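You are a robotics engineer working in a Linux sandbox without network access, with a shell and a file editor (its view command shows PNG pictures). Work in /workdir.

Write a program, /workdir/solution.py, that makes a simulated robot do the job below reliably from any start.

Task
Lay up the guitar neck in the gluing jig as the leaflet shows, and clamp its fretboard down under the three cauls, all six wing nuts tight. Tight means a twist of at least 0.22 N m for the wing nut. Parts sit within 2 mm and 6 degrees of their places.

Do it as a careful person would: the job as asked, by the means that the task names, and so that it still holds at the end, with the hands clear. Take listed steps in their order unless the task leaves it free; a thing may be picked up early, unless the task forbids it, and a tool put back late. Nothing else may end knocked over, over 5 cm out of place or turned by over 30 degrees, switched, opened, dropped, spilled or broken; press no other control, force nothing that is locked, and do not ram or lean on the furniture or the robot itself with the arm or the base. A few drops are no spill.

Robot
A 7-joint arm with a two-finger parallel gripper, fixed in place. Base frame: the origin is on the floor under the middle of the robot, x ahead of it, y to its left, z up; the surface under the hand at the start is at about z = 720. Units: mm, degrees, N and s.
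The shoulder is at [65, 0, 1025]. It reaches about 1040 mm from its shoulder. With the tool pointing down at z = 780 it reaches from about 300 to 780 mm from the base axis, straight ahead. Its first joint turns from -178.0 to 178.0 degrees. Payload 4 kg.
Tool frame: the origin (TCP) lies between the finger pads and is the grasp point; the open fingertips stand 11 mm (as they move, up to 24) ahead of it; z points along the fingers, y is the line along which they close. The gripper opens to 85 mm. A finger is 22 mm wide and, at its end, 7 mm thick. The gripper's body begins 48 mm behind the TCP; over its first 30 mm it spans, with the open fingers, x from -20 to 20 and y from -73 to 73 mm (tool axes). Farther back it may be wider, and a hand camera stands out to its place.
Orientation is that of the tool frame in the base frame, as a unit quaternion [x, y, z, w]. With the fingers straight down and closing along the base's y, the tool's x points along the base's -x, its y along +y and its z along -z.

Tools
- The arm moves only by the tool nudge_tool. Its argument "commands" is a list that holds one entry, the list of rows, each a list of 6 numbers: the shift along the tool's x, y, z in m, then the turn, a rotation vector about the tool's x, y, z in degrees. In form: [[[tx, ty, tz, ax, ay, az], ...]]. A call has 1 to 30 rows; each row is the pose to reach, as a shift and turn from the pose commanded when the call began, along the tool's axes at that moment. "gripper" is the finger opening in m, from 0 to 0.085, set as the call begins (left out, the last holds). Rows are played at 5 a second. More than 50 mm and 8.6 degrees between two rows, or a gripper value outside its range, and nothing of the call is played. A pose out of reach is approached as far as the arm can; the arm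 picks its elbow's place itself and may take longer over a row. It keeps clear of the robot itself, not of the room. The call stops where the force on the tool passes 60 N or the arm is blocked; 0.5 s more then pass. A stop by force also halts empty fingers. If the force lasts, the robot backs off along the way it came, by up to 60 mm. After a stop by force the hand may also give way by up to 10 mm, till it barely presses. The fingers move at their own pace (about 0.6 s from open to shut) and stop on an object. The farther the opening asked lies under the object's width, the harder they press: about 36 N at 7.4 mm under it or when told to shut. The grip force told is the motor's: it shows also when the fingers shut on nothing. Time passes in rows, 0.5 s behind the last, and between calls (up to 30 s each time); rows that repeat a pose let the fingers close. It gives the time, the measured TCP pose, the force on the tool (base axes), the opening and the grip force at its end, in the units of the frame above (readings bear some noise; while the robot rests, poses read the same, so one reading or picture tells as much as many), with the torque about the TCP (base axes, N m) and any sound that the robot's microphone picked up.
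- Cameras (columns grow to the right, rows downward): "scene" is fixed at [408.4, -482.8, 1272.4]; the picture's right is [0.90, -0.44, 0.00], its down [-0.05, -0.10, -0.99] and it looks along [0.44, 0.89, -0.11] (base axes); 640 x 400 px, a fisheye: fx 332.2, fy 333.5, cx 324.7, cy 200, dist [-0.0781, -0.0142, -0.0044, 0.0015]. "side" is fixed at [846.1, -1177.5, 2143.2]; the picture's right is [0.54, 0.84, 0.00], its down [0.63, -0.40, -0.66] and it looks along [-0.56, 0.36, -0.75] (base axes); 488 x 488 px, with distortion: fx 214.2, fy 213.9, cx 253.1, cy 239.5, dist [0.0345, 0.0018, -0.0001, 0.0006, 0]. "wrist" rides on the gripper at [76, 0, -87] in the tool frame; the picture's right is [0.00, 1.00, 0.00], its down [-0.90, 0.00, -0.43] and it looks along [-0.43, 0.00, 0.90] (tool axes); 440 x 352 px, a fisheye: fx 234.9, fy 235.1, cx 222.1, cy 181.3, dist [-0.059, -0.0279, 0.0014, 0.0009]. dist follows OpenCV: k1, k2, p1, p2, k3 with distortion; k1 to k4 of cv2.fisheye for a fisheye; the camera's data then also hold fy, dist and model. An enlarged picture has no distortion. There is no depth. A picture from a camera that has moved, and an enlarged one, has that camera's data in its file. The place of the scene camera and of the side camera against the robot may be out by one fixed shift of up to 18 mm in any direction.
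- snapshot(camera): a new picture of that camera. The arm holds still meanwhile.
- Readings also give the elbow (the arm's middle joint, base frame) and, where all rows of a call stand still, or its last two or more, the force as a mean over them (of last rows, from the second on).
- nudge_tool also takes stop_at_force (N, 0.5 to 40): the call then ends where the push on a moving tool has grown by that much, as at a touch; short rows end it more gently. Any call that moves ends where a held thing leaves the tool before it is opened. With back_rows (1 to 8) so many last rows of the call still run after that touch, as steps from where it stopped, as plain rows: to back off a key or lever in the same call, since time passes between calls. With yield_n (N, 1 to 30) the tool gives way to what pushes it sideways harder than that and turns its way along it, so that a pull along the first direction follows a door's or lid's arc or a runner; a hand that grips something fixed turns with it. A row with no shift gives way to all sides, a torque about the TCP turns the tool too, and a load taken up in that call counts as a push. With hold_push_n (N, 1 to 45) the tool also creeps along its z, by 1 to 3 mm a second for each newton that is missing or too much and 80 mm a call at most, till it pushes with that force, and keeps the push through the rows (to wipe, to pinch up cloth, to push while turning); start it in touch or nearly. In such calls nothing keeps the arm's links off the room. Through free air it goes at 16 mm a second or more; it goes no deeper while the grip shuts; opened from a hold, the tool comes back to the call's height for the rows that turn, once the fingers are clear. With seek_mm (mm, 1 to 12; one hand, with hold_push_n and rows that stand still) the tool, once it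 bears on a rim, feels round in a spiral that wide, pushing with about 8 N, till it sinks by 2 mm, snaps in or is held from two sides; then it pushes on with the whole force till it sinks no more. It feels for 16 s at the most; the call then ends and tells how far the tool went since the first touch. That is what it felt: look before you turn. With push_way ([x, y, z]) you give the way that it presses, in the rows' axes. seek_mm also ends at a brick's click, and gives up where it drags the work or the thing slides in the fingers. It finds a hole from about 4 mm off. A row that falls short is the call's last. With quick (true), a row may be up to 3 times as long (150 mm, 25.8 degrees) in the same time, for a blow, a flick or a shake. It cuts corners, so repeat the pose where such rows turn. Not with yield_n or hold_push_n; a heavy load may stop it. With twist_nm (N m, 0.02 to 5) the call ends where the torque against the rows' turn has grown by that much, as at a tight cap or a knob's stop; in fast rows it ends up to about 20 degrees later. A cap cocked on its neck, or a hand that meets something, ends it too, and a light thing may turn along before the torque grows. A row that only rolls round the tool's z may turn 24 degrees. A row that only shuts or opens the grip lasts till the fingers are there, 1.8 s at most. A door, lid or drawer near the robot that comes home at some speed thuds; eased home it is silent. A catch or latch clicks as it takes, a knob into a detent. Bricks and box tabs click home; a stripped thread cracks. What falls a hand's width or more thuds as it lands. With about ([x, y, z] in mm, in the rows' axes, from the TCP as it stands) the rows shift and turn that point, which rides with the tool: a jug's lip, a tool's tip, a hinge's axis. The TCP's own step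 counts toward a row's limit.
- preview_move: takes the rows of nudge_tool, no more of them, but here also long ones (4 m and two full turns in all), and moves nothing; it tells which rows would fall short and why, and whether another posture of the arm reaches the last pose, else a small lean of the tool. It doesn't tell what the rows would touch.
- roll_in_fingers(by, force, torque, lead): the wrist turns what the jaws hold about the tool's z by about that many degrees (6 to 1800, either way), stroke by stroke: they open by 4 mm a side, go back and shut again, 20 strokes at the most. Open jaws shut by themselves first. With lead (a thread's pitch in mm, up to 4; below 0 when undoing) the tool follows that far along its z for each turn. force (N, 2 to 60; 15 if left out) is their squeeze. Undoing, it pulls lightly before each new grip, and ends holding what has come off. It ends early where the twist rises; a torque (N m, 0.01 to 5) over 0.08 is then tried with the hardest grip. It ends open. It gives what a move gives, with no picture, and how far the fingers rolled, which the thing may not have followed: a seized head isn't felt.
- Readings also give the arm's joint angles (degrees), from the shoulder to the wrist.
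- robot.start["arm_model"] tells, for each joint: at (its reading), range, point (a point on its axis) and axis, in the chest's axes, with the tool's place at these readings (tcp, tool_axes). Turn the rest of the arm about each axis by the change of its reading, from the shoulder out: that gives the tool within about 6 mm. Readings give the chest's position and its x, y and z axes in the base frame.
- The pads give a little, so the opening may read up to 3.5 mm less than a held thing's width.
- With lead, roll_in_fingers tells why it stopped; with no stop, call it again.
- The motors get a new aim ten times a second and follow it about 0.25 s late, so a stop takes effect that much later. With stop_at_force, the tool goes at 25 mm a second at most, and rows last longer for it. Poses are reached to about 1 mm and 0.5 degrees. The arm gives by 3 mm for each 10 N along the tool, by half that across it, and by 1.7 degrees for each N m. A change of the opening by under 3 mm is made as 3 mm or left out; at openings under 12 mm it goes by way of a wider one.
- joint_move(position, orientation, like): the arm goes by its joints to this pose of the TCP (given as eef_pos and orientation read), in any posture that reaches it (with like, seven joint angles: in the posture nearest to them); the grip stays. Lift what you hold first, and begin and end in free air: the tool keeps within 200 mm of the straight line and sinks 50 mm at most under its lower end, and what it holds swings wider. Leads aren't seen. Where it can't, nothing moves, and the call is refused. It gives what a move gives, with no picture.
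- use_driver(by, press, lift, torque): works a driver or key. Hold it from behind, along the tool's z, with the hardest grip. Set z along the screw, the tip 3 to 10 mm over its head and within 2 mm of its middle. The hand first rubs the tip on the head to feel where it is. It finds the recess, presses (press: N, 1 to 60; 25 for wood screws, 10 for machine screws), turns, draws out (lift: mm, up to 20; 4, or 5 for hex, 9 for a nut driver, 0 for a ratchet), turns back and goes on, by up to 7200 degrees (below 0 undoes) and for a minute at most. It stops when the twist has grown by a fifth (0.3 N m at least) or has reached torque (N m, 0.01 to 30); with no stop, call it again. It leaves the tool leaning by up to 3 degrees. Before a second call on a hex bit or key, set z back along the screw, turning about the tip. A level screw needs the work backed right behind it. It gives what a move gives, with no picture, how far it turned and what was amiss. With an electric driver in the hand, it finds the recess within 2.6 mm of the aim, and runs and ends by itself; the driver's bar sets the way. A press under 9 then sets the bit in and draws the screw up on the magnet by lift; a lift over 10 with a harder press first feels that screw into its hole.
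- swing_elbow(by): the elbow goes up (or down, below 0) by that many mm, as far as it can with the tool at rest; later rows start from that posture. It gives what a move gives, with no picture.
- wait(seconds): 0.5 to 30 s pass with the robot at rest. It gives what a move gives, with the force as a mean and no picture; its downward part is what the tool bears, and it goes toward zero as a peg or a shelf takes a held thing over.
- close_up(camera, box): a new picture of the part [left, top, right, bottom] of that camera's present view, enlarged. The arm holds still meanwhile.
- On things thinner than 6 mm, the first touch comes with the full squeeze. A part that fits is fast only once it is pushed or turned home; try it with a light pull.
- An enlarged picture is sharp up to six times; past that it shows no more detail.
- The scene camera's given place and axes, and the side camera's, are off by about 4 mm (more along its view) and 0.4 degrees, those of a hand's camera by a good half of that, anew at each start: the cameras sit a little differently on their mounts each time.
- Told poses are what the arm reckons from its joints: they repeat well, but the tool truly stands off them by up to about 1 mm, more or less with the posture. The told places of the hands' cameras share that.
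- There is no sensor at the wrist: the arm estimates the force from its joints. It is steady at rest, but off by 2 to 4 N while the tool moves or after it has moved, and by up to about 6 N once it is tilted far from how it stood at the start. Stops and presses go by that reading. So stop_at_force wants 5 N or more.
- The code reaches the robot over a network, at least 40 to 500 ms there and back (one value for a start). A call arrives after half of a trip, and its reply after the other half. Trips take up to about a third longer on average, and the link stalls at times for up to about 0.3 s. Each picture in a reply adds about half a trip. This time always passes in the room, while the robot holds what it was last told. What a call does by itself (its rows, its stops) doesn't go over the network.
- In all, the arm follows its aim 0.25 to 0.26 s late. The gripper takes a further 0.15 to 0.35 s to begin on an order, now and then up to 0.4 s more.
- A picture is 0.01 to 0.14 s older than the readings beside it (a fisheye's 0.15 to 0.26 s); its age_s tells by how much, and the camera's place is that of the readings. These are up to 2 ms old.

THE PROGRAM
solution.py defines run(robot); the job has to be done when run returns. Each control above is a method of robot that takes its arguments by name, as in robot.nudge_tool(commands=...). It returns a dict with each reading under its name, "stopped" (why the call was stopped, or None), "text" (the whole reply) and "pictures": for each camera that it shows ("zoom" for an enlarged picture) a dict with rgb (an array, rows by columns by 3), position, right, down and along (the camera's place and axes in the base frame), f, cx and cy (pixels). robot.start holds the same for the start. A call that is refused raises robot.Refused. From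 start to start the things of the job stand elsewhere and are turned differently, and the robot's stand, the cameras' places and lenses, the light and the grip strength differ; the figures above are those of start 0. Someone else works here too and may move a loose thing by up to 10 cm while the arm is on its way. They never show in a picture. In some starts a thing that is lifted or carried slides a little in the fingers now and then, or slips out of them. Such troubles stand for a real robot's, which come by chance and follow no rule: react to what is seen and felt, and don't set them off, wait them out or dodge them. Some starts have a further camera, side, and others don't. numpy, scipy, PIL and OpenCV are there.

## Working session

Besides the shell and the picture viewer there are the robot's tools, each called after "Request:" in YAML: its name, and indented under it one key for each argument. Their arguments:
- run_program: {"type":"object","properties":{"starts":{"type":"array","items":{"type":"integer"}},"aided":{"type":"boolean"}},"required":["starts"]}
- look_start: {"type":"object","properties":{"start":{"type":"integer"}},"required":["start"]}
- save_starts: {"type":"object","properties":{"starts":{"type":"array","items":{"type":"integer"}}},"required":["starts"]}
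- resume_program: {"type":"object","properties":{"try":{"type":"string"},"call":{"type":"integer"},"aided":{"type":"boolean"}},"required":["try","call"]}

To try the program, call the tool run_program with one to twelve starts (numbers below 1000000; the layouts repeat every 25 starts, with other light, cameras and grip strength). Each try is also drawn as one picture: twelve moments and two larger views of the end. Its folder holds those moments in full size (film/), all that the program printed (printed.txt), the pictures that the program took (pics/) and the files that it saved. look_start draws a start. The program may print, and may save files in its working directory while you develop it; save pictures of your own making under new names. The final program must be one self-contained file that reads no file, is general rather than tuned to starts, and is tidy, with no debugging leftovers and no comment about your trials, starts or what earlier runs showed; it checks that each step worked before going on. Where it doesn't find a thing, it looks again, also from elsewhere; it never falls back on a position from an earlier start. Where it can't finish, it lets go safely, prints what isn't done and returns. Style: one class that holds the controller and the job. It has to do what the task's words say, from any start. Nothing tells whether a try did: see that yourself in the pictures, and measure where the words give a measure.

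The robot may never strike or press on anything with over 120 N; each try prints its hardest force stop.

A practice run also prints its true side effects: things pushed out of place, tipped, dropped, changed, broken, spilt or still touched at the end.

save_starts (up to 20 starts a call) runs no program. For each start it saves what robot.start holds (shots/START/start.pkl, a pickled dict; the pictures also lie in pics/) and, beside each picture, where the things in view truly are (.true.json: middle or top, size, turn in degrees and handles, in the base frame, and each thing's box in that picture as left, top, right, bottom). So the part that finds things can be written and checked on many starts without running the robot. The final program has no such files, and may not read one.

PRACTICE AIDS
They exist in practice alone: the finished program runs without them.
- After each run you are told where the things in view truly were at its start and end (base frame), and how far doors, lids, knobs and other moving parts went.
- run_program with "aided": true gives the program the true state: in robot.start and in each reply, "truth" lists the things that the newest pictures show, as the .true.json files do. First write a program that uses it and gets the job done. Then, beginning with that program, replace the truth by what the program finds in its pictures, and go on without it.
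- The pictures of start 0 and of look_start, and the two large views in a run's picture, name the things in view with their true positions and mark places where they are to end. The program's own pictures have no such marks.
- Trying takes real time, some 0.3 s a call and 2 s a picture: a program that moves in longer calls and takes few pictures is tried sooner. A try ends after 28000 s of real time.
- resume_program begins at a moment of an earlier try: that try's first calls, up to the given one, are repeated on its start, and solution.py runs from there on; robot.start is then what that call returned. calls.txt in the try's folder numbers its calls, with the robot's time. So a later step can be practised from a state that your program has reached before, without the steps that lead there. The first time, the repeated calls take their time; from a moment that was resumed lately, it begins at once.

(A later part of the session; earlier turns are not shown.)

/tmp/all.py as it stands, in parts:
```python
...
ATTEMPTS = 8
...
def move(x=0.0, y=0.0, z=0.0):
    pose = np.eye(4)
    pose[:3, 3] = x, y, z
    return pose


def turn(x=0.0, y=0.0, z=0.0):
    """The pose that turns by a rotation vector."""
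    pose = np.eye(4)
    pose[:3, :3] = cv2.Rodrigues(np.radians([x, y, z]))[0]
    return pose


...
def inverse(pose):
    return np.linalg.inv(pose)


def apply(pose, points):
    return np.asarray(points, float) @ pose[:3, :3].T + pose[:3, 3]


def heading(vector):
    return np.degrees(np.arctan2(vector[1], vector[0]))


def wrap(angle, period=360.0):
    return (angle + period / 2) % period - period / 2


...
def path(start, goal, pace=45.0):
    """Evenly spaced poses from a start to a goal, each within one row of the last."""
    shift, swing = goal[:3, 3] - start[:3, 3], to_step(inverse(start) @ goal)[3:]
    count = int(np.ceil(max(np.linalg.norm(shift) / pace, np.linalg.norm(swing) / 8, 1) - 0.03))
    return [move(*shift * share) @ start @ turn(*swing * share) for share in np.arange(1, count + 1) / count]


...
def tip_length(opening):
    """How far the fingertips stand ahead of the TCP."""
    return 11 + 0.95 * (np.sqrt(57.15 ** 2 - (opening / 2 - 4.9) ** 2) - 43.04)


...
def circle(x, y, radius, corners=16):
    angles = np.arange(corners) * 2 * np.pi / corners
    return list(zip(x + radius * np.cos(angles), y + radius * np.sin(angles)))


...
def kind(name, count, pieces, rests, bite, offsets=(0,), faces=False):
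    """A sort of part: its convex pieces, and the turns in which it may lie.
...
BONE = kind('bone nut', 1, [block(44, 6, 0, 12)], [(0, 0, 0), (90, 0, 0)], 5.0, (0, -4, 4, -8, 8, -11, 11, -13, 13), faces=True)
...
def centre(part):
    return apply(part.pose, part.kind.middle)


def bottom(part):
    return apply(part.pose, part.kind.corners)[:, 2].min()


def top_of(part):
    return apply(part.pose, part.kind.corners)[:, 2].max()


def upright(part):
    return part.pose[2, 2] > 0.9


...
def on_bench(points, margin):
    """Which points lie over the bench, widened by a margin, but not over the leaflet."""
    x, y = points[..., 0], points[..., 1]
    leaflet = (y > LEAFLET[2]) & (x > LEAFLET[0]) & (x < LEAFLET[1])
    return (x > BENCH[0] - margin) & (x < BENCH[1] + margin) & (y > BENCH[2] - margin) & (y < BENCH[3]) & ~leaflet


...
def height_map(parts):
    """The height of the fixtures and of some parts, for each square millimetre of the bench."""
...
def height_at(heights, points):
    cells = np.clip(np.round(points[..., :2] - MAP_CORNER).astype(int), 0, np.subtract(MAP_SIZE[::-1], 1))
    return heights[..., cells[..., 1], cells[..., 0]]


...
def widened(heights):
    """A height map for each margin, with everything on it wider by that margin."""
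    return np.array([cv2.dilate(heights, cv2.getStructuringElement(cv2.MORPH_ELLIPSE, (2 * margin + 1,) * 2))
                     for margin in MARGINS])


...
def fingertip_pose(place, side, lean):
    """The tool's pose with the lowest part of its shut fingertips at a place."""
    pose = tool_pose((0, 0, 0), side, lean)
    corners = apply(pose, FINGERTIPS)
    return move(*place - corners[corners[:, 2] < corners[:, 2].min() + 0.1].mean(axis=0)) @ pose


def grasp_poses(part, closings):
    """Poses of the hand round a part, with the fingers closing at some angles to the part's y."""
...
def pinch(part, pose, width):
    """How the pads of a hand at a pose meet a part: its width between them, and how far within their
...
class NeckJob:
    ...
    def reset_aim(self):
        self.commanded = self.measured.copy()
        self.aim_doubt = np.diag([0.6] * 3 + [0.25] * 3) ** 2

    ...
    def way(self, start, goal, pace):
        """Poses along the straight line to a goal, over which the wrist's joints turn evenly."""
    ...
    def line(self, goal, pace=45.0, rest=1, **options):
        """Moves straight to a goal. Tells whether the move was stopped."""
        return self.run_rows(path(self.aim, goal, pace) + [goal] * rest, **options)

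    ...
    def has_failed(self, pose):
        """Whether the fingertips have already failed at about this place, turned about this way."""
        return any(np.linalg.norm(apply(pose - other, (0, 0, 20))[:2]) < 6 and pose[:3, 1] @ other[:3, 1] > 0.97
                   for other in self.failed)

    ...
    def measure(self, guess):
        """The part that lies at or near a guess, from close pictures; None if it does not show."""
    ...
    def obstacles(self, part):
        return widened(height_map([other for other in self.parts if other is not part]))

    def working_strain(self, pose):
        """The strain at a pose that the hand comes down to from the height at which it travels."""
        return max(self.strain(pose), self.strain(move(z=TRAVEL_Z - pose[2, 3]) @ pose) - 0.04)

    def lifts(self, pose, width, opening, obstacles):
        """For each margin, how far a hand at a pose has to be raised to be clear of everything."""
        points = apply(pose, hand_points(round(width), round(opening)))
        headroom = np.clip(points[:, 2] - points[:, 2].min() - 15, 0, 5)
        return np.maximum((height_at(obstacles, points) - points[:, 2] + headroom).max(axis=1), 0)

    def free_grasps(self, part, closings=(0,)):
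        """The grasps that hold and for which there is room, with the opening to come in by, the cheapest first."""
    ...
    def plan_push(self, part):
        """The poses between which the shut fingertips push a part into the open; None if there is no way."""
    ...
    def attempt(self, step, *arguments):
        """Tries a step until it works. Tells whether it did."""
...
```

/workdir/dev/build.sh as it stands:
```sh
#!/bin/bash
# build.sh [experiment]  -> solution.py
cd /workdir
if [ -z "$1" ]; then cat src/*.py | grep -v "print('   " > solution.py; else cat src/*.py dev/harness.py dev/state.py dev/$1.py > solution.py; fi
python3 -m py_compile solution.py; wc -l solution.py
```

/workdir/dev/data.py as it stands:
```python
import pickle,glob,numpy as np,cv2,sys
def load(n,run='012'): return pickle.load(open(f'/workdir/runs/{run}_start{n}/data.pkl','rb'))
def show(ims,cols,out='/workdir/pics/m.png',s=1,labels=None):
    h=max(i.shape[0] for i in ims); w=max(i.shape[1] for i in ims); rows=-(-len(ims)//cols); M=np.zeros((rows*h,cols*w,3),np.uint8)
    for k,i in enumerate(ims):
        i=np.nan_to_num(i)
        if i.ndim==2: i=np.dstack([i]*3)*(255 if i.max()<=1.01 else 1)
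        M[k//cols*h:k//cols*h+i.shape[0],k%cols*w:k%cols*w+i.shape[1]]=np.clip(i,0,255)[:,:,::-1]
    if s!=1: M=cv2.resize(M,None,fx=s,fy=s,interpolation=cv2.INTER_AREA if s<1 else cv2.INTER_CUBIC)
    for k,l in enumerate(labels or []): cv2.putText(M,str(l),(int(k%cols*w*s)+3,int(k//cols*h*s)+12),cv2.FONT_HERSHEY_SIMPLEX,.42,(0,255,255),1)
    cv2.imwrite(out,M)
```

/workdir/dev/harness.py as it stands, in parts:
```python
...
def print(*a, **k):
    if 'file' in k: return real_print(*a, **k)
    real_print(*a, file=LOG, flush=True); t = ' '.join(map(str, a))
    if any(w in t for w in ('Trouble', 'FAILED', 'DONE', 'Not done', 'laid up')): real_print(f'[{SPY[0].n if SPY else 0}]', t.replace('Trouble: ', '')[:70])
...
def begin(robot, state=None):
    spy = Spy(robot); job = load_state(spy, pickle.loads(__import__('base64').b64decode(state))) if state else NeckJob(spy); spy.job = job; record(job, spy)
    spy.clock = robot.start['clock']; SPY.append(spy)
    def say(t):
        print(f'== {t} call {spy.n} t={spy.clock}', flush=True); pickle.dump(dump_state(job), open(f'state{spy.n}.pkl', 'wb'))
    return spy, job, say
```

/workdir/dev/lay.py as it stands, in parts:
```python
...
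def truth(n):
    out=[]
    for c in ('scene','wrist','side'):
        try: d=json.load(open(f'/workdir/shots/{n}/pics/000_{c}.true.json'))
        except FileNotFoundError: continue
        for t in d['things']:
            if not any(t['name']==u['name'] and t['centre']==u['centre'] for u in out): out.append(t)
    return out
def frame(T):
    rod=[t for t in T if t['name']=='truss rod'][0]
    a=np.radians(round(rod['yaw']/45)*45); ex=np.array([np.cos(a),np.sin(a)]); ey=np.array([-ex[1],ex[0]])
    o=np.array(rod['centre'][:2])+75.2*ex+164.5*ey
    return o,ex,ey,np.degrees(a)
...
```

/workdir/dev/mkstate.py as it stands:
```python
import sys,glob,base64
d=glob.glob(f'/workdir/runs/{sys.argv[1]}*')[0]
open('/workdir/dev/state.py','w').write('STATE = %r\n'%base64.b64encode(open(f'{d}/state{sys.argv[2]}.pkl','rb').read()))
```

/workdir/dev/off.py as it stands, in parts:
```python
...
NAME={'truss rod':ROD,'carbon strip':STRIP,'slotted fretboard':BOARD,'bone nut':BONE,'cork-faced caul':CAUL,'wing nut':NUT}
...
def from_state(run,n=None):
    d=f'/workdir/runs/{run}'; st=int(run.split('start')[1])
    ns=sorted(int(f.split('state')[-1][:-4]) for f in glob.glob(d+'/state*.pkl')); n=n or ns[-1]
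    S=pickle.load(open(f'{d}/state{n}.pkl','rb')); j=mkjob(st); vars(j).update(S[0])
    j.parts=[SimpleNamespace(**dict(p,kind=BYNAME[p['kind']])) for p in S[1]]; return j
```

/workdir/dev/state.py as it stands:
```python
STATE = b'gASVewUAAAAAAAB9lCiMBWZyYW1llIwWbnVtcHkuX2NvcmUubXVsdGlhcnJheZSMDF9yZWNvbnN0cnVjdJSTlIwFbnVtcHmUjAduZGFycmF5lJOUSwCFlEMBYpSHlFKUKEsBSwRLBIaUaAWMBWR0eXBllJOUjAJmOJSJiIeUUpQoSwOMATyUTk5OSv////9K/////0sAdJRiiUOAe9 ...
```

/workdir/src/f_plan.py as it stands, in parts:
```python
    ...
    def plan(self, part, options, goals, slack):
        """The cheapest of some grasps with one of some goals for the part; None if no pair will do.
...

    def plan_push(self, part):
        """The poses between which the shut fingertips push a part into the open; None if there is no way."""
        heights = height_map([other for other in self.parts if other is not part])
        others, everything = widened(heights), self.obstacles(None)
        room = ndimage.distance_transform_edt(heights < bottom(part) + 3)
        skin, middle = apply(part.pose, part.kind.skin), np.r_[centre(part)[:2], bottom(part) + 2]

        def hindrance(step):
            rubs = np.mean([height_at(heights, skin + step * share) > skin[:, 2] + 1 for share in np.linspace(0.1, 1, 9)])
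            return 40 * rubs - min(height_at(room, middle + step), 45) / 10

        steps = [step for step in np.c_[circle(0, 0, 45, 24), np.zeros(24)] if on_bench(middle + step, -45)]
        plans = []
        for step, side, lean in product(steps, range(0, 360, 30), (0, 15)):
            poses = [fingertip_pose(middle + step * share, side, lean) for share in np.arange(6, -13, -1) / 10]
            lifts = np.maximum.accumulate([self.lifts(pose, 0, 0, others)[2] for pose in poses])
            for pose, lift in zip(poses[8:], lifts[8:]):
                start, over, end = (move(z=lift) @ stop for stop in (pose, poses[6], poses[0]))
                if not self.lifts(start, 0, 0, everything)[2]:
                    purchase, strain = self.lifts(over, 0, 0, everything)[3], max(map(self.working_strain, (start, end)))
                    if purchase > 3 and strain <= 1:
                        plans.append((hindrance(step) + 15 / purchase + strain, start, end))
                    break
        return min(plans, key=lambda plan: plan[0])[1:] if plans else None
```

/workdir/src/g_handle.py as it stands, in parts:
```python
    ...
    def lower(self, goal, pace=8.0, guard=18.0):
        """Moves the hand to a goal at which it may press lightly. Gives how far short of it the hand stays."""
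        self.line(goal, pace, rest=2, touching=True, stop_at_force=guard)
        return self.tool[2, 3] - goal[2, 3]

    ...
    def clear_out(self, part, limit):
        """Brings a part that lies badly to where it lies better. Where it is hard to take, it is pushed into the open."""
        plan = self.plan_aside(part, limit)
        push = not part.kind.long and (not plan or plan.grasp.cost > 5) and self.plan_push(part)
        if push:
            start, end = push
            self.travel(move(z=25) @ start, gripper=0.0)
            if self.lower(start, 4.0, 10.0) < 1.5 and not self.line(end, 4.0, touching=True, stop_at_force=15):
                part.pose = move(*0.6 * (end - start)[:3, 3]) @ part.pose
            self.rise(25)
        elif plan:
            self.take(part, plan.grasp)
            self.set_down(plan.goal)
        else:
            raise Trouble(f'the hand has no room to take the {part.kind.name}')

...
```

```bash
cd /workdir; cat runs/054_start16/log.txt | head -60; ls runs/054_start16 | head -30; cat dev/t37.py dev/pics.py dev/mv.sh
```

```text
== measure_up call 28 t=60.8
  [52] settle truss rod at [ -65.5 -164.    16.5] tilt 2 share 0.81 score 0.82
   along 4 0.91
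   short 0.38 bite 6.1 pitch 0.8
   feel -0.2 0.1 0.0
== lay_bar call 73 t=160.4
  [81] settle carbon strip at [-75.6 -96.   14.1] tilt 3 share 0.88 score 0.51
   along 4 0.76
   short 0.46 bite 5.7 pitch 1.0
   feel -0.1 0.1 0.1
== lay_bar call 102 t=217.0
  [110] settle carbon strip at [ -74.7 -129.9   15.4] tilt 1 share 0.88 score 0.56
   along 4 0.16
   short 0.46 bite 5.6 pitch 1.0
   feel -0.1 0.2 -0.0
== lay_bar call 131 t=273.7
  [139] settle fretboard at [ -74.8 -220.    11. ] tilt 1 share 0.99 score 0.89
   feel 45.7
   feel 46.2
== lay_board call 156 t=319.2
  [160] settle bone nut at [ 47.1 -67.7   7.6] tilt 0 share 1.00 score 0.91
Trouble: the hand has no room to take the bone nut.
  [182] settle bone nut at [ 47.4 -67.9   7.1] tilt 0 share 0.97 score 0.90
Trouble: the hand has no room to take the bone nut.
  [204] settle bone nut at [ 46.8 -67.3   6.5] tilt 0 share 1.00 score 0.93
Trouble: the hand has no room to take the bone nut.
  [226] settle bone nut at [ 46.7 -67.7   7.5] tilt 0 share 1.00 score 0.91
Trouble: the hand has no room to take the bone nut.
  [248] settle bone nut at [ 46.6 -67.5   6. ] tilt 0 share 1.00 score 0.91
Trouble: the hand has no room to take the bone nut.
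  [270] settle bone nut at [ 46.4 -67.6   6.7] tilt 0 share 1.00 score 0.91
Trouble: the hand has no room to take the bone nut.
  [292] settle bone nut at [ 47.  -67.9   7.6] tilt 0 share 0.98 score 0.90
Trouble: the hand has no room to take the bone nut.
  [314] settle bone nut at [ 47.  -67.7   7.7] tilt 0 share 1.00 score 0.90
Trouble: the hand has no room to take the bone nut.
== stand_bone call 314 t=759.6
== withdraw call 317 t=789.9
Not done: the bone nut, a caul, a caul, a caul, a wing nut, a wing nut, tightening a pair of wing nuts, a wing nut, a wing nut, tightening a pair of wing nuts, a wing nut, a wing nut, tightening a pair of wing nuts, checking a pair of wing nuts, checking a pair of wing nuts, checking a pair of wing nuts, checking the bone nut.
FINAL [('truss ro', [-3.2, 0.2, 35.7], 0), ('carbon s', [9.6, -13.9, 35.7], 0), ('carbon s', [9.6, 14.4, 35.7], 0), ('slotted ', [8.2, 0.2, 43.7], 0), ('bone nut', [47.1, -68.4, 6.8], 0), ('cork-fac', [217.5, -141.2, 10.0], 0), ('cork-fac', [305.2, -151.1, 10.1], 0), ('cork-fac', [384.4, -131.3, 10.2], 0), ('wing nut', [-443.6, -7.5, 7.2], 90), ('wing nut', [-544.1, -92.3, 7.0], 90), ('wing nut', [-317.8, -98.0, 7.3], 90), ('wing nut', [-453.6, -81.0, 7.2], 90), ('wing nut', [-417.5, -166.6, 8.2], 112), ('wing nut', [-510.8, -138.3, 7.1], 90), ('leaflet', [-48.5, 213.8, 133.7], 0)]
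calls.txt
film
film.png
log.txt
moves.txt
pics
printed.txt
rec.pkl
solution.py
state102.pkl
state131.pkl
state156.pkl
state28.pkl
state314.pkl
state317.pkl
state73.pkl
from off import *
R=Rec(sys.argv[1]); calls=list(map(int,sys.argv[2:])); ims=[]
for i in R.of('view'):
    if i['call'] in calls:
        v=R.view(i['id']); im=cv2.resize(v.picture['rgb'],(300,300),interpolation=cv2.INTER_AREA); cv2.putText(im,str(i['call']),(5,25),0,0.8,(255,0,0),2); ims.append(im)
while len(ims)>5 and len(ims)%5: ims.append(ims[0]*0)
cv2.imwrite('/tmp/a.png',np.vstack([np.hstack(ims[k:k+5]) for k in range(0,len(ims),5)])[...,::-1])
import sys,cv2,glob,numpy as np
run=sys.argv[1]; ims=[]; S=int(sys.argv[2])
for c in sys.argv[3:]:
    f=glob.glob(f'/workdir/runs/{run}/pics/{int(c):03d}_*.png')[0]; im=cv2.resize(cv2.imread(f),(S,S),interpolation=cv2.INTER_AREA); cv2.putText(im,c,(5,25),0,0.8,(0,0,255),2); ims.append(im)
k=min(len(ims),1500//S)
while len(ims)%k: ims.append(ims[0]*0)
cv2.imwrite('/tmp/a.png',np.vstack([np.hstack(ims[i:i+k]) for i in range(0,len(ims),k)]))
#!/bin/bash
# mv.sh run from to [width]
awk -v a=$2 -v b=$3 '$1>=a && $1<=b' /workdir/runs/$1/moves.txt | sed -E "s/nudge_tool//; s/'commands'/n/; s/'stop_at_force'/saf/; s/'gripper'/g/; s/np.float64\(([0-9.]{1,6})[0-9]*\)/\1/g; s/'mean force: \[[^]]*\]',? ?//; s/ None \[\]//; s/, /,/g" | grep -v close_up | cut -c1-${4:-200}
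```

```bash
cd /workdir/dev; python3 t37.py 054_start16 158 160; cat > t53.py <<'E'
from off import *
j=from_state('054_start16',314)
b=[p for p in j.parts if p.kind is BONE and not p.placed][0]
print(centre(b), heading(b.pose[:3,0]), b.pose[2,:3])
print([ (p.kind.name,centre(p).round()) for p in j.parts])
print(len(j.free_grasps(b)), len(j.free_grasps(b,range(0,180,15))))
ob=j.obstacles(b)
for g in grasp_poses(b,(0,)):
    s=j.working_strain(g.pose); l=j.lifts(g.pose,g.width,g.width+5,ob)
    if l[-1]<8: print(g.offset,g.pose[:3,2].round(2),g.pose[:3,0].round(2),round(s,2),l.round(1))
print(j.plan_push(b))
E
python3 t53.py
```

```text
[ 46.92 -67.71   6.  ] -1.639919872974359 [-0.  0.  1.]
[('truss rod', array([ 6.,  0., 36.])), ('carbon strip', array([10., 14., 36.])), ('carbon strip', array([ 10., -14.,  36.])), ('fretboard', array([ 8.,  0., 43.])), ('caul', array([ 384., -130.,   10.])), ('caul', array([ 304., -150.,   10.])), ('caul', array([ 215., -141.,   10.])), ('wing nut', array([-454.,  -80.,    7.])), ('wing nut', array([-545.,  -92.,    7.])), ('wing nut', array([-318.,  -98.,    7.])), ('wing nut', array([-420., -167.,    7.])), ('wing nut', array([-512., -138.,    7.])), ('wing nut', array([-445.,   -8.,    7.])), ('bone nut', array([ 47., -68.,   6.]))]
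0 0
None
```

View /tmp/a.png

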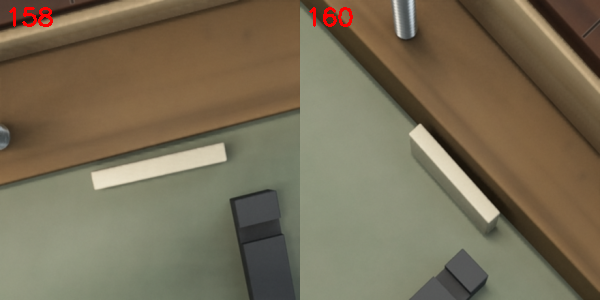

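```bash
cd /workdir/dev; cat > t53.py <<'E'
from off import *
j=from_state('054_start16',314)
b=[p for p in j.parts if p.kind is BONE and not p.placed][0]
ob=j.obstacles(b)
for g in grasp_poses(b,(75,90,105)):
    s=j.working_strain(g.pose); l=j.lifts(g.pose,g.width,g.width+5,ob)
    if l[-1]<10.5 and s<1.2: print(g.closing,g.offset,g.pose[:3,2].round(2),g.pose[:3,0].round(2),round(s,2),l.round(1), pinch(b,move(z=l[-1])@g.pose,g.width))
print(apply(inverse(j.frame),j.shoulder))
E
python3 t53.py | head -40; for s in 15 18 38 39 45 47; do echo "--- $s"; grep -B4 -A3 -E "Trouble: the (caul is no|wing nut has not|caul does not|fingers did not|wing nut is no|hand has no|bone nut is no)" ../runs/054_start$s/log.txt | cut -c1-130; done
```

```text
90 -4 [ 0.01  0.34 -0.94] [0.03 0.94 0.34] 1.16 [12.6 11.4 11.4 10.4] (np.float64(44.000008202457096), 0.0)
90 -4 [ 0.01  0.34 -0.94] [-0.03 -0.94 -0.34] 1.16 [12.6 11.4 11.4 10.4] (np.float64(44.000008202457096), 0.0)
105 -8 [-0.12  0.49 -0.87] [-0.2   0.84  0.5 ] 1.08 [12.2 11.5 10.8  9.5] (np.float64(43.470504704726125), 0.0)
105 -8 [-0.15  0.63 -0.77] [-0.18  0.75  0.64] 0.99 [12.4 10.6  9.5  7.7] (np.float64(43.470504704726125), 0.0)
105 -8 [-0.12  0.49 -0.87] [ 0.2  -0.84 -0.5 ] 1.08 [12.2 11.5 10.8  9.5] (np.float64(43.470504704726125), 0.0)
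105 -8 [-0.15  0.63 -0.77] [ 0.18 -0.75 -0.64] 0.99 [12.4 10.6  9.5  7.7] (np.float64(43.470504704726125), 0.0)
105 -11 [ 0.04 -0.17 -0.98] [-0.23  0.96 -0.17] 0.45 [15.6 15.6 15.1  9.5] (np.float64(33.08143581753057), 0.0)
105 -11 [-0.08  0.33 -0.94] [-0.22  0.91  0.34] 0.95 [12.6 11.4 10.4 10.4] (np.float64(33.08143581753057), 0.0)
105 -11 [-0.12  0.49 -0.87] [-0.2   0.84  0.5 ] 1.07 [12.6  9.4  8.9  8. ] (np.float64(33.08143581753057), 0.0)
105 -11 [-0.15  0.63 -0.77] [-0.18  0.75  0.64] 0.98 [10.3  8.   5.9  5.9] (np.float64(33.08143581753057), 0.0)
105 -11 [ 0.04 -0.17 -0.98] [ 0.23 -0.96  0.17] 0.96 [15.6 15.6 15.1  9.5] (np.float64(33.08143581753057), 0.0)
105 -11 [-0.08  0.33 -0.94] [ 0.22 -0.91 -0.34] 0.95 [12.6 11.4 10.4 10.4] (np.float64(33.08143581753057), 0.0)
105 -11 [-0.12  0.49 -0.87] [ 0.2  -0.84 -0.5 ] 1.07 [12.6  9.4  8.9  8. ] (np.float64(33.08143581753057), 0.0)
105 -11 [-0.15  0.63 -0.77] [ 0.18 -0.75 -0.64] 0.98 [10.3  8.   5.9  5.9] (np.float64(33.08143581753057), 0.0)
105 -13 [ 0.04 -0.17 -0.98] [-0.23  0.96 -0.17] 0.45 [15.6 15.2  9.9  9.9] (np.float64(25.525749354115618), 0.0)
105 -13 [-0.08  0.33 -0.94] [-0.22  0.91  0.34] 0.94 [12.6 12.6 10.   9.5] (np.float64(25.525749354115618), 0.0)
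105 -13 [-0.12  0.49 -0.87] [-0.2   0.84  0.5 ] 1.06 [12.6 12.6  8.   6.6] (np.float64(25.525749354115618), 0.0)
105 -13 [-0.15  0.63 -0.77] [-0.18  0.75  0.64] 0.96 [12.6 10.3  8.   8. ] (np.float64(25.525749354115618), 0.0)
105 -13 [ 0.04 -0.17 -0.98] [ 0.23 -0.96  0.17] 0.96 [15.6 15.2  9.9  9.9] (np.float64(25.525749354115618), 0.0)
105 -13 [-0.08  0.33 -0.94] [ 0.22 -0.91 -0.34] 0.94 [12.6 12.6 10.   9.5] (np.float64(25.525749354115618), 0.0)
105 -13 [-0.12  0.49 -0.87] [ 0.2  -0.84 -0.5 ] 1.06 [12.6 12.6  8.   6.6] (np.float64(25.525749354115618), 0.0)
105 -13 [-0.15  0.63 -0.77] [ 0.18 -0.75 -0.64] 0.96 [12.6 10.3  8.   8. ] (np.float64(25.525749354115618), 0.0)
[-101.15 -653.96  305.49]
--- 15
   feel 48.5
   squared 44.1 16.5 [ 0.3  0.2 -0.1]
== stand_bone call 193 t=371.3
  [203] settle caul at [ 346.4 -177.8    8.7] tilt 0 share 0.98 score 0.34
Trouble: the caul is no longer where it was.
  [242] settle caul at [344.5 -96.5   9.4] tilt 0 share 0.96 score 0.51
   feel 64.6
== lay_caul call 259 t=448.0
--
  [327] settle wing nut at [ -30.4 -169.8    6.4] tilt 63 share 0.25 score 0.29
  [327] settle wing nut at [ -35.6 -170.     8.7] tilt 2 share 0.97 score 0.81
   stroke 23 True -0.09 18.8 0.0 [-0.2  0.2  0.2] 71.7
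   nut height 71.3 reckoned 71.7 lean 0 
Trouble: the wing nut has not run down its thread.
   nut height 66.8 reckoned 66.5 lean 0 
   stroke 15 True -0.18 18.8 0.1 [-0.   0.7 -0.4] 65.4
== fit_nut call 380 t=723.4
--- 18
   feel 64.8
== lay_caul call 219 t=475.2
  [223] settle caul at [ 273.9 -178.9    8.8] tilt 0 share 0.77 score 0.56
  [223] settle caul at [ 273.9 -178.9    8.8] tilt 0 share 0.77 score 0.56
Trouble: the caul is no longer where it was.
  [248] settle caul at [ 236.6 -216.1    7.6] tilt 2 share 0.67 score 0.61
  [248] settle caul at [ 236.6 -216.1    7.5] tilt 2 share 0.67 score 0.61
   feel 64.7
--- 38
   down 10.45
   down 11.25
   down 9.55
   down 9.45
Trouble: the caul does not go into its place.
  [357] INHAND caul [ 5.1 13.7 10. ] tilt 28
  [383] settle caul at [ 215.2 -127.1    9. ] tilt 0 share 1.00 score 0.86
   feel 65.2
--- 39
   stroke 11 True 0.38 21.2 17.5 [ 2.1 -6.6 -0.3] 64.6
== tighten call 399 t=1030.1
  [403] settle wing nut at [-428.3 -163.9    8.5] tilt 108 share 0.91 score 0.93
  [413] settle wing nut at [-429.  -163.5    7.8] tilt 110 share 0.93 score 0.93
Trouble: the fingers did not shut on the wing nut.
  [440] settle wing nut at [-456.7  -14.7    6.8] tilt 89 share 0.98 score 0.95
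  [448] INHAND wing nut [-3.1 -0.2 -0.7] tilt 1
  [456] settle wing nut at [ -28.2 -171.5    7.7] tilt 64 share 0.25 score 0.28
  [456] settle wing nut at [ -33.4 -171.     9.9] tilt 1 share 0.95 score 0.80
Trouble: the wing nut is no longer where it was.
  [481] settle wing nut at [  31.1 -171.2   10.4] tilt 2 share 0.99 score 0.81
   nut height 66.7 reckoned 66.7 lean 4 
== fit_nut call 525 t=1377.0
--- 45
   feel 65.1
== lay_caul call 208 t=405.4
  [214] settle caul at [ 196.8 -136.8   12.2] tilt 179 share 0.82 score 0.00
  [214] settle caul at [ 196.9 -136.6    9.2] tilt 0 share 0.99 score 0.86
Trouble: the hand has no room to take the caul.
  [241] settle caul at [ 197.1 -136.9    9.2] tilt 0 share 1.00 score 0.88
   feel 64.8
== lay_caul call 255 t=488.5
--- 47
== lay_board call 155 t=357.2
  [159] settle bone nut at [ 282.7 -112.9    4.4] tilt 0 share 0.93 score 0.94
Trouble: the bone nut slipped out of the fingers.
  [186] settle bone nut at [ 267.2 -113.4    1.4] tilt 90 share 0.89 score 0.89
Trouble: the bone nut is no longer where it was.
  [210] settle bone nut at [ 202.6 -103.3    1.7] tilt 90 share 0.88 score 0.90
  [225] settle bone nut at [ -76.1 -129.2    2.9] tilt 90 share 1.00 score 0.95
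  [232] INHAND bone nut [-0.   0.4  1. ] tilt 180
```

```bash
cd /workdir/dev; cat lay.py | head -30; python3 - <<'E'
from off import *
import collections
P=collections.defaultdict(list)
for n in range(24):
    try: F=frame(n); T=truth(n)
    except Exception as e: print(n,e); continue
    print(n, F[:2,3].round(), round(heading(F[:3,0])), end=' | ')
    for t in (T if isinstance(T,list) else T.values()):
        if isinstance(t,dict) and t.get('name') in NAME: P[t['name']].append(apply(inverse(F),t['centre'])[:2].round().tolist())
print()
for k in ('bone nut',): print(k,sorted(P[k]))
for k in ('cork-faced caul','wing nut'): A=np.array(P[k]); print(k,A.min(0),A.max(0))
E
```

```text
import json,glob,numpy as np,pickle
def truth(n):
    out=[]
    for c in ('scene','wrist','side'):
        try: d=json.load(open(f'/workdir/shots/{n}/pics/000_{c}.true.json'))
        except FileNotFoundError: continue
        for t in d['things']:
            if not any(t['name']==u['name'] and t['centre']==u['centre'] for u in out): out.append(t)
    return out
def frame(T):
    rod=[t for t in T if t['name']=='truss rod'][0]
    a=np.radians(round(rod['yaw']/45)*45); ex=np.array([np.cos(a),np.sin(a)]); ey=np.array([-ex[1],ex[0]])
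    o=np.array(rod['centre'][:2])+75.2*ex+164.5*ey
    return o,ex,ey,np.degrees(a)
if __name__=='__main__':
  for n in range(12):
    T=truth(n); o,ex,ey,a=frame(T); s=pickle.load(open(f'/workdir/shots/{n}/start.pkl','rb'))
    rb=-o; print(n,'O',o.round(),'yaw',a,'robot in J',round(rb@ex),round(rb@ey),'tcp',s['eef_pos'],'chest',s['chest position'], list(s['pictures']))
    for nm in ('carbon strip','bone nut','cork-faced caul','wing nut'):
        print('    ',nm,' '.join(f"({(np.array(t['centre'][:2])-o)@ex:.0f},{(np.array(t['centre'][:2])-o)@ey:.0f},z{t['centre'][2]-720:.0f},y{(t['yaw']-a+180)%360-180:.0f},t{t['tilt']},r{np.hypot(*t['centre'][:2]):.0f})" for t in T if t['name']==nm))
  print(set(t['name'] for n in range(12) for t in truth(n)))
0 'int' object is not iterable
1 'int' object is not iterable
2 'int' object is not iterable
3 'int' object is not iterable
4 'int' object is not iterable
5 'int' object is not iterable
6 'int' object is not iterable
7 'int' object is not iterable
8 'int' object is not iterable
9 'int' object is not iterable
10 'int' object is not iterable
11 'int' object is not iterable
12 'int' object is not iterable
13 'int' object is not iterable
14 'int' object is not iterable
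15 'int' object is not iterable
16 'int' object is not iterable
17 'int' object is not iterable
18 'int' object is not iterable
19 'int' object is not iterable
20 'int' object is not iterable
21 'int' object is not iterable
22 'int' object is not iterable
23 'int' object is not iterable

bone nut []Traceback (most recent call last):
  File "<stdin>", line 12, in <module>
    return umr_minimum(a, axis, None, out, keepdims, initial, where)
ValueError: zero-size array to reduction operation minimum which has no identity
```

```bash
cd /workdir/dev; ls ../shots | tr '\n' ' '; python3 - <<'E'
from off import *
import collections,os
P=collections.defaultdict(list)
for n in range(24):
    if not os.path.exists(f'/workdir/shots/{n}'): continue
    T=truth(n); o,ex,ey,a=frame(T); F=move(*o,720)@turn(z=a)
    for t in T:
        if t.get('name') in NAME: P[t['name']].append(np.r_[apply(inverse(F),t['centre'])[:2],wrap(t['yaw']-a,180)].round().astype(int).tolist())
print()
for k in ('bone nut',): print(k,sorted(P[k]))
for k in ('cork-faced caul','wing nut'): A=np.array(P[k]); print(k,A.min(0),A.max(0))
print(sorted(P['wing nut'])[-25:])
E
```

```text
0 1 10 100 101 102 103 104 105 106 107 108 109 11 110 111 12 125 126 127 128 13 14 15 16 17 18 19 2 20 21 22 23 28 3 4 5 50 51 52 53 54 55 56 57 58 59 6 60 61 7 75 76 77 78 79 8 80 81 82 83 84 85 86 9 
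bone nut [[-23, -70, 77], [46, -68, 88], [75, -288, -84], [136, -106, -8], [140, -276, -80], [149, -100, 40], [160, -282, -87], [168, -111, 13], [175, -128, 50], [199, -166, -46], [228, -97, 78], [252, -242, -75], [278, -97, 63], [283, -114, 8], [291, -162, 7], [291, -62, -68], [296, -171, -69], [307, -174, -33], [311, -13, -53], [326, 47, -19], [343, -52, 49], [355, -184, -86], [386, -232, 28]]
cork-faced caul [ 186 -274  -89] [384  80  88]
wing nut [-576 -294  -90] [-114   60   87]
[[-342, -157, 18], [-338, -213, -87], [-336, -250, -70], [-335, -244, 82], [-334, -224, 57], [-329, -130, -18], [-320, -104, -29], [-319, -288, 3], [-318, -104, -43], [-318, -102, 78], [-318, -98, 2], [-318, -77, -13], [-316, -102, 73], [-315, -294, 23], [-313, -140, 87], [-311, -109, 56], [-309, -121, 63], [-309, -92, -78], [-309, -72, 2], [-307, -100, 4], [-302, -114, -43], [-275, -278, 11], [-220, -284, 29], [-201, -82, -12], [-114, -284, 24]]
```

```bash
cd /workdir/dev; cat ed.py; python3 - <<'E'
import re
p='/workdir/src/f_plan.py'; s=open(p).read()
i=s.index('    def plan_push(self, part):')
s=s[:i]+'''    def pushes(self, part, step, others, everything):
        """Ways to push a part by a step with the shut fingertips: each a cost, a start and an end."""
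        middle = np.r_[centre(part)[:2], bottom(part) + 2]
        for side, lean in product(range(0, 360, 30), (0, 15)):
            poses = [fingertip_pose(middle + step * share, side, lean) for share in np.arange(6, -13, -1) / 10]
            lifts = np.maximum.accumulate([self.lifts(pose, 0, 0, others)[2] for pose in poses])
            for pose, lift in zip(poses[8:], lifts[8:]):
                start, over, end = (move(z=lift) @ stop for stop in (pose, poses[6], poses[0]))
                if not self.lifts(start, 0, 0, everything)[2]:
                    if (purchase := self.lifts(over, 0, 0, everything)[3]) > 3:
                        yield 15 / purchase, start, end
                    break

    def drags(self, part, step, others, everything):
        """Ways to drag a part by a step, with the shut fingertips pressed on its top."""
        skin = apply(part.pose, part.kind.skin)
        peaks = skin[skin[:, 2] > top_of(part) - 0.5]
        peak = peaks.mean(axis=0) - (0, 0, 1.8)
        for side, lean, lead in product(range(0, 360, 30), (0, 15), (0, 0.1, 0.2, 0.27)):
            poses = [fingertip_pose(peak + step * (lead + share), side, lean) for share in np.linspace(0, 0.8, 7)]
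            under = (abs(apply(inverse(poses[0]), peaks)[:, :2]) < (10, 6.5)).all(axis=1)
            if under.sum() > 3 and (not lean or not lead) and not any(self.lifts(pose, 0, 0, others)[2] for pose in poses):
                yield 3 + 5 * lead + lean / 30, poses[0], poses[-1]

    def plan_push(self, part):
        """The poses between which the shut fingertips push or drag a part into the open; None if there is no way."""
        heights = height_map([other for other in self.parts if other is not part])
        maps = widened(heights), self.obstacles(None)
        room = ndimage.distance_transform_edt(heights < bottom(part) + 3)
        skin, plans = apply(part.pose, part.kind.skin), []
        for step in np.c_[circle(0, 0, 45, 24), np.zeros(24)]:
            rubs = np.mean([height_at(heights, skin + step * share) > skin[:, 2] + 1 for share in np.linspace(0.1, 1, 9)])
            hindrance = 40 * rubs - min(height_at(room, centre(part) + step), 45) / 10
            if on_bench(centre(part) + step, -45) and rubs < 0.25:
                for cost, start, end in [*self.pushes(part, step, *maps), *self.drags(part, step, *maps)]:
                    if (strain := max(map(self.working_strain, (start, end)))) <= 1:
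                        plans.append((cost + hindrance + strain + 3 * self.has_failed(start), start, end))
        return min(plans, key=lambda plan: plan[0])[1:] if plans else None
'''
open(p,'w').write(s)
p='/workdir/src/g_handle.py'; s=open(p).read()
s=s.replace('''            if self.lower(start, 4.0, 10.0) < 1.5 and not self.line(end''','''            self.failed.append(start)
            if self.lower(start, 4.0, 10.0) < 2.8 and not self.line(end''')
open(p,'w').write(s)
E
cat > t53.py <<'E'
from off import *
import time
j=from_state('054_start16',314)
b=[p for p in j.parts if p.kind is BONE and not p.placed][0]
t=time.time(); r=j.plan_push(b); print(time.time()-t)
for p in r: print(apply(p,(0,0,tip_length(0))), p[:3,0],p[:3,2])
E
python3 t53.py
```

```text
def sub(f,a,b,c=1):
    f='/workdir/src/'+f if '/' not in f else f
    s=open(f).read(); assert a in s,(f,a); open(f,'w').write(s.replace(a,b,c))
def between(f,a,b,new):
    f='/workdir/src/'+f if '/' not in f else f
    s=open(f).read(); i=s.index(a); k=s.index(b,i) if b else len(s); open(f,'w').write(s[:i]+new+s[k:])
4.25564169883728
[ 44.67 -71.6   10.2 ] [-1.  0.  0.] [ 0.  0. -1.]
[  26.67 -102.78   10.2 ] [-1.  0.  0.] [ 0.  0. -1.]
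```

```bash
cd /workdir/dev; cat > exp_j.py <<'E'
def run(robot):
    spy, job, say = begin(robot, STATE); job.reset_aim(); measure = job.measure
    def m(guess):
        r = measure(guess)
        print('DONE', [(apply(inverse(job.frame), t['centre']).round().astype(int).tolist(), t['tilt'], round(wrap(t['yaw']-heading(job.frame[:3,0]),180))) for t in spy.truth if guess.kind.name in t['name']], r and upright(r)); return r
    job.measure = m
    global ATTEMPTS; ATTEMPTS = 3
    try:
        print('DONE', job.attempt(job.stand_bone)); say('bone')
    except Exception: traceback.print_exc(file=__import__('sys').stdout)
E
python3 mkstate.py 054_start16 156; ./build.sh exp_j
```

```text
1880 solution.py
```

Request:
resume_program:
  try: "054_start16"
  call: 156
  aided: true

```text
start 16: the program ran to its end; ended at 749 s after 191 calls; force stops 0; side effects: none; picture: runs/055_start16/film.png
truly, at the start (base frame, mm): truss rod middle [422.0, 323.0, 733.0], turned -45.0 degrees; carbon strip middle [446.0, 347.0, 733.0], turned -45.0 degrees; carbon strip middle [470.0, 371.0, 733.0], turned -45.0 degrees; slotted fretboard middle [383.0, 283.0, 731.0], turned -45.0 degrees; bone nut middle [576.0, 305.0, 726.0], turned 43.0 degrees; cork-faced caul middle [645.0, 133.0, 729.0], turned -45.0 degrees; cork-faced caul middle [700.0, 64.0, 729.0], turned 145.0 degrees; cork-faced caul middle [770.0, 22.0, 729.0], turned 161.0 degrees; wing nut middle [272.0, 695.0, 727.0], turned -131.0 degrees; wing nut middle [141.0, 706.0, 727.0], turned 138.0 degrees; wing nut middle [297.0, 542.0, 727.0], turned -43.0 degrees; wing nut middle [213.0, 650.0, 727.0], turned 134.0 degrees; wing nut middle [178.0, 564.0, 728.0], turned -39.0 degrees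; wing nut middle [132.0, 650.0, 727.0], turned -139.0 degrees
truly, at the end (base frame, mm): truss rod middle [589.0, 389.0, 755.0], turned -45.0 degrees; carbon strip middle [588.0, 370.0, 755.0], turned -45.0 degrees; carbon strip middle [608.0, 390.0, 755.0], turned -45.0 degrees; slotted fretboard middle [597.0, 381.0, 763.0], turned -45.0 degrees; bone nut middle [433.0, 545.0, 763.0], turned -45.0 degrees; cork-faced caul middle [645.0, 133.0, 729.0], turned -45.0 degrees; cork-faced caul middle [700.0, 64.0, 729.0], turned 145.0 degrees; cork-faced caul middle [770.0, 22.0, 729.0], turned 161.0 degrees; wing nut middle [272.0, 695.0, 727.0], turned -131.0 degrees; wing nut middle [141.0, 706.0, 727.0], turned 138.0 degrees; wing nut middle [297.0, 542.0, 727.0], turned -43.0 degrees; wing nut middle [213.0, 650.0, 727.0], turned 134.0 degrees; wing nut middle [178.0, 564.0, 728.0], turned -39.0 degrees; wing nut middle [132.0, 650.0, 727.0], turned -139.0 degrees; leaflet middle [708.0, 572.0, 853.0], turned -50.0 degrees
truly, parts that move: tool box lid turns from 0 (shut) to 105 (open) degrees: -0 at the start, -0 to -0 on the way, -0 at the end; right tool box catch turns from 0 (shut) to 100 (open) degrees: -0 at the start, -0 to -0 on the way, -0 at the end
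[4] DONE [([47, -68, 7], 0, 88)] True
[12] DONE [([44, -75, 4], 90, 89)] False
[20] DONE [([17, -99, 4], 90, -25)] False
[34] DONE [([-75, -129, 4], 90, -60)] False
[50] DONE [([-118, -130, 4], 90, 2)] False
[64] DONE [([-136, -171, 4], 90, 88)] False
[80] DONE [([-136, -130, 4], 90, 0)] False
[94] DONE [([-126, -169, 7], 0, 0)] True
[94] the bone nut does not come to lie well.
[116] DONE [([-126, -169, 7], 0, 0)] None
[136] DONE [([-126, -169, 7], 0, 0)] None
[141] DONE [([-126, -169, 7], 0, 0)] None
[145] DONE [([-126, -169, 7], 0, 0)] None
[149] DONE [([-126, -169, 7], 0, 0)] None
[169] DONE [([-126, -169, 7], 0, 0)] None
[173] DONE [([-126, -169, 7], 0, 0)] True
[191] DONE True
```

```bash
cd /workdir/dev; cat ../runs/055_start16/log.txt | cut -c1-150; ./mv.sh 055_start16 20 95 150 | grep -E "saf|'?g'?: 0.0[0-9]*," | head -60; python3 t37.py 055_start16 34 50 64 80 92 94 114 116 134 136 171 173
```

```text
  [4] settle bone nut at [ 47.  -67.7   6.5] tilt 0 share 0.93 score 0.83
DONE [([47, -68, 7], 0, 88)] True
  [12] settle bone nut at [ 36.1 -84.2   7.1] tilt 0 share 0.02 score -0.19
  [12] settle bone nut at [ 42.9 -73.9   3.5] tilt 90 share 0.98 score 0.89
DONE [([44, -75, 4], 90, 89)] False
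  [20] settle bone nut at [ 24.9 -92.3   3. ] tilt 0 share 0.00 score -0.13
  [20] settle bone nut at [ 17.3 -99.4   3.5] tilt 90 share 0.94 score 0.88
DONE [([17, -99, 4], 90, -25)] False
  [34] settle bone nut at [ -75.  -129.3    3.1] tilt 90 share 0.91 score 0.91
DONE [([-75, -129, 4], 90, -60)] False
  [50] settle bone nut at [-121.6 -130.1   -0.8] tilt 0 share 0.50 score 0.47
  [50] settle bone nut at [-118.4 -129.8    2.3] tilt 90 share 0.88 score 0.83
DONE [([-118, -130, 4], 90, 2)] False
  [64] settle bone nut at [-128.2 -169.8    3.2] tilt 90 share 0.09 score -0.02
  [64] settle bone nut at [-136.  -170.1    3.6] tilt 90 share 1.00 score 0.95
DONE [([-136, -171, 4], 90, 88)] False
  [80] settle bone nut at [-128.8 -129.9    0.4] tilt 0 share 0.04 score -0.10
  [80] settle bone nut at [-136.3 -129.9    2.5] tilt 90 share 0.95 score 0.93
DONE [([-136, -130, 4], 90, 0)] False
  [94] settle bone nut at [-126.5 -169.7    7.3] tilt 0 share 1.00 score 0.80
DONE [([-126, -169, 7], 0, 0)] True
Trouble: the bone nut does not come to lie well.
  [116] settle bone nut at [ 434.5 -247.3    5. ] tilt 90 share 0.13 score 0.06
  [116] settle bone nut at [ 431.3 -244.3   38.3] tilt 90 share 0.22 score 0.10
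DONE [([-126, -169, 7], 0, 0)] None
  [136] settle bone nut at [ 433.9 -246.2    5.6] tilt 90 share 0.13 score 0.05
  [136] settle bone nut at [ 429.4 -242.5   37.4] tilt 90 share 0.20 score 0.08
DONE [([-126, -169, 7], 0, 0)] None
  [141] settle bone nut at [ 4.324e+02 -2.922e+02  4.000e-01] tilt 90 share 0.05 score 0.00
  [141] settle bone nut at [ 429.2 -268.8   33.8] tilt 90 share 0.21 score 0.08
DONE [([-126, -169, 7], 0, 0)] None
  [145] settle bone nut at [ 384.3 -302.2   -0.8] tilt 90 share 0.05 score 0.02
  [145] settle bone nut at [ 430.2 -294.5    6.2] tilt 0 share 0.06 score 0.08
DONE [([-126, -169, 7], 0, 0)] None
  [149] settle bone nut at [ 434.9 -273.9    8. ] tilt 0 share 0.07 score 0.02
  [149] settle bone nut at [ 429.5 -258.    34.9] tilt 90 share 0.17 score 0.08
DONE [([-126, -169, 7], 0, 0)] None
  [169] settle bone nut at [ 430.1 -236.6   39.1] tilt 90 share 0.22 score 0.09
  [169] settle bone nut at [ 429.9 -236.5   38.5] tilt 90 share 0.21 score 0.09
DONE [([-126, -169, 7], 0, 0)] None
  [173] settle bone nut at [-126.7 -169.5    5.5] tilt 0 share 0.92 score 0.81
DONE [([-126, -169, 7], 0, 0)] True
   down 3.17
   feel 48.7
   squared 44.0 17.4 [ 0.4  0.2 -0.4]
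DONE True
== bone call 191 t=748.6
23 431.2  {n: 6,saf: 12} p [17.0,-100.0,22.3] F [-0.3,1.1,0.9] T [-0.01,-0.13,0.0] gap 58.4 0.1 [37,54,8,81,-9,46,18]
27 439.3  {n: 10,saf: 18.0} p [-74.8,-129.5,22.5] F [-2.1,2.5,7.9] T [-0.29,-0.25,-0.05] gap 44.0 25.5 [56,51,23,92,-27,42,-35]
38 461.8  {n: 6,saf: 12} p [-84.5,-135.8,24.0] F [-3.7,1.0,-0.9] T [0.09,-0.51,-0.02] gap 58.0 0.1 [77,54,17,108,63,29,-142]
42 471.9  {n: 10,saf: 18.0} p [-103.8,-130.3,22.9] F [-1.8,-4.6,17.4] T [0.22,-0.02,0.11] gap 44.0 25.8 [3,72,-34,77,-15,59,-56]
53 493.3  {n: 6,saf: 12} p [-106.7,-129.1,24.0] F [-1.2,1.8,2.8] T [-0.09,-0.23,0.19] gap 58.0 0.0 [13,64,-22,80,-22,56,127]
57 502.6  {n: 10,saf: 18.0} p [-146.6,-169.7,22.6] F [-6.4,-0.2,17.2] T [-0.25,-0.37,0.1] gap 44.0 26.4 [86,66,20,81,28,64,42]
67 523.5  {n: 6,saf: 12} p [-124.6,-170.2,24.4] F [-1.4,0.8,2.6] T [-0.1,-0.39,0.05] gap 58.0 0.0 [43,54,22,96,-56,60,-30]
72 535.8  {n: 10,saf: 18.0} p [-147.0,-129.6,20.5] F [-4.0,0.2,8.3] T [0.09,-0.07,0.02] gap 44.0 25.9 [85,76,19,66,32,77,-138]
83 557.3  {n: 6,saf: 12} p [-124.6,-128.8,23.9] F [-0.6,0.8,0.2] T [0.12,-0.17,0.08] gap 58.0 0.2 [11,64,-27,83,-18,50,122]
87 566.8  {n: 10,saf: 18.0} p [-146.9,-169.8,22.6] F [-5.0,-0.9,11.6] T [-0.27,-0.53,0.16] gap 44.0 25.3 [84,66,15,81,32,66,39]
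```

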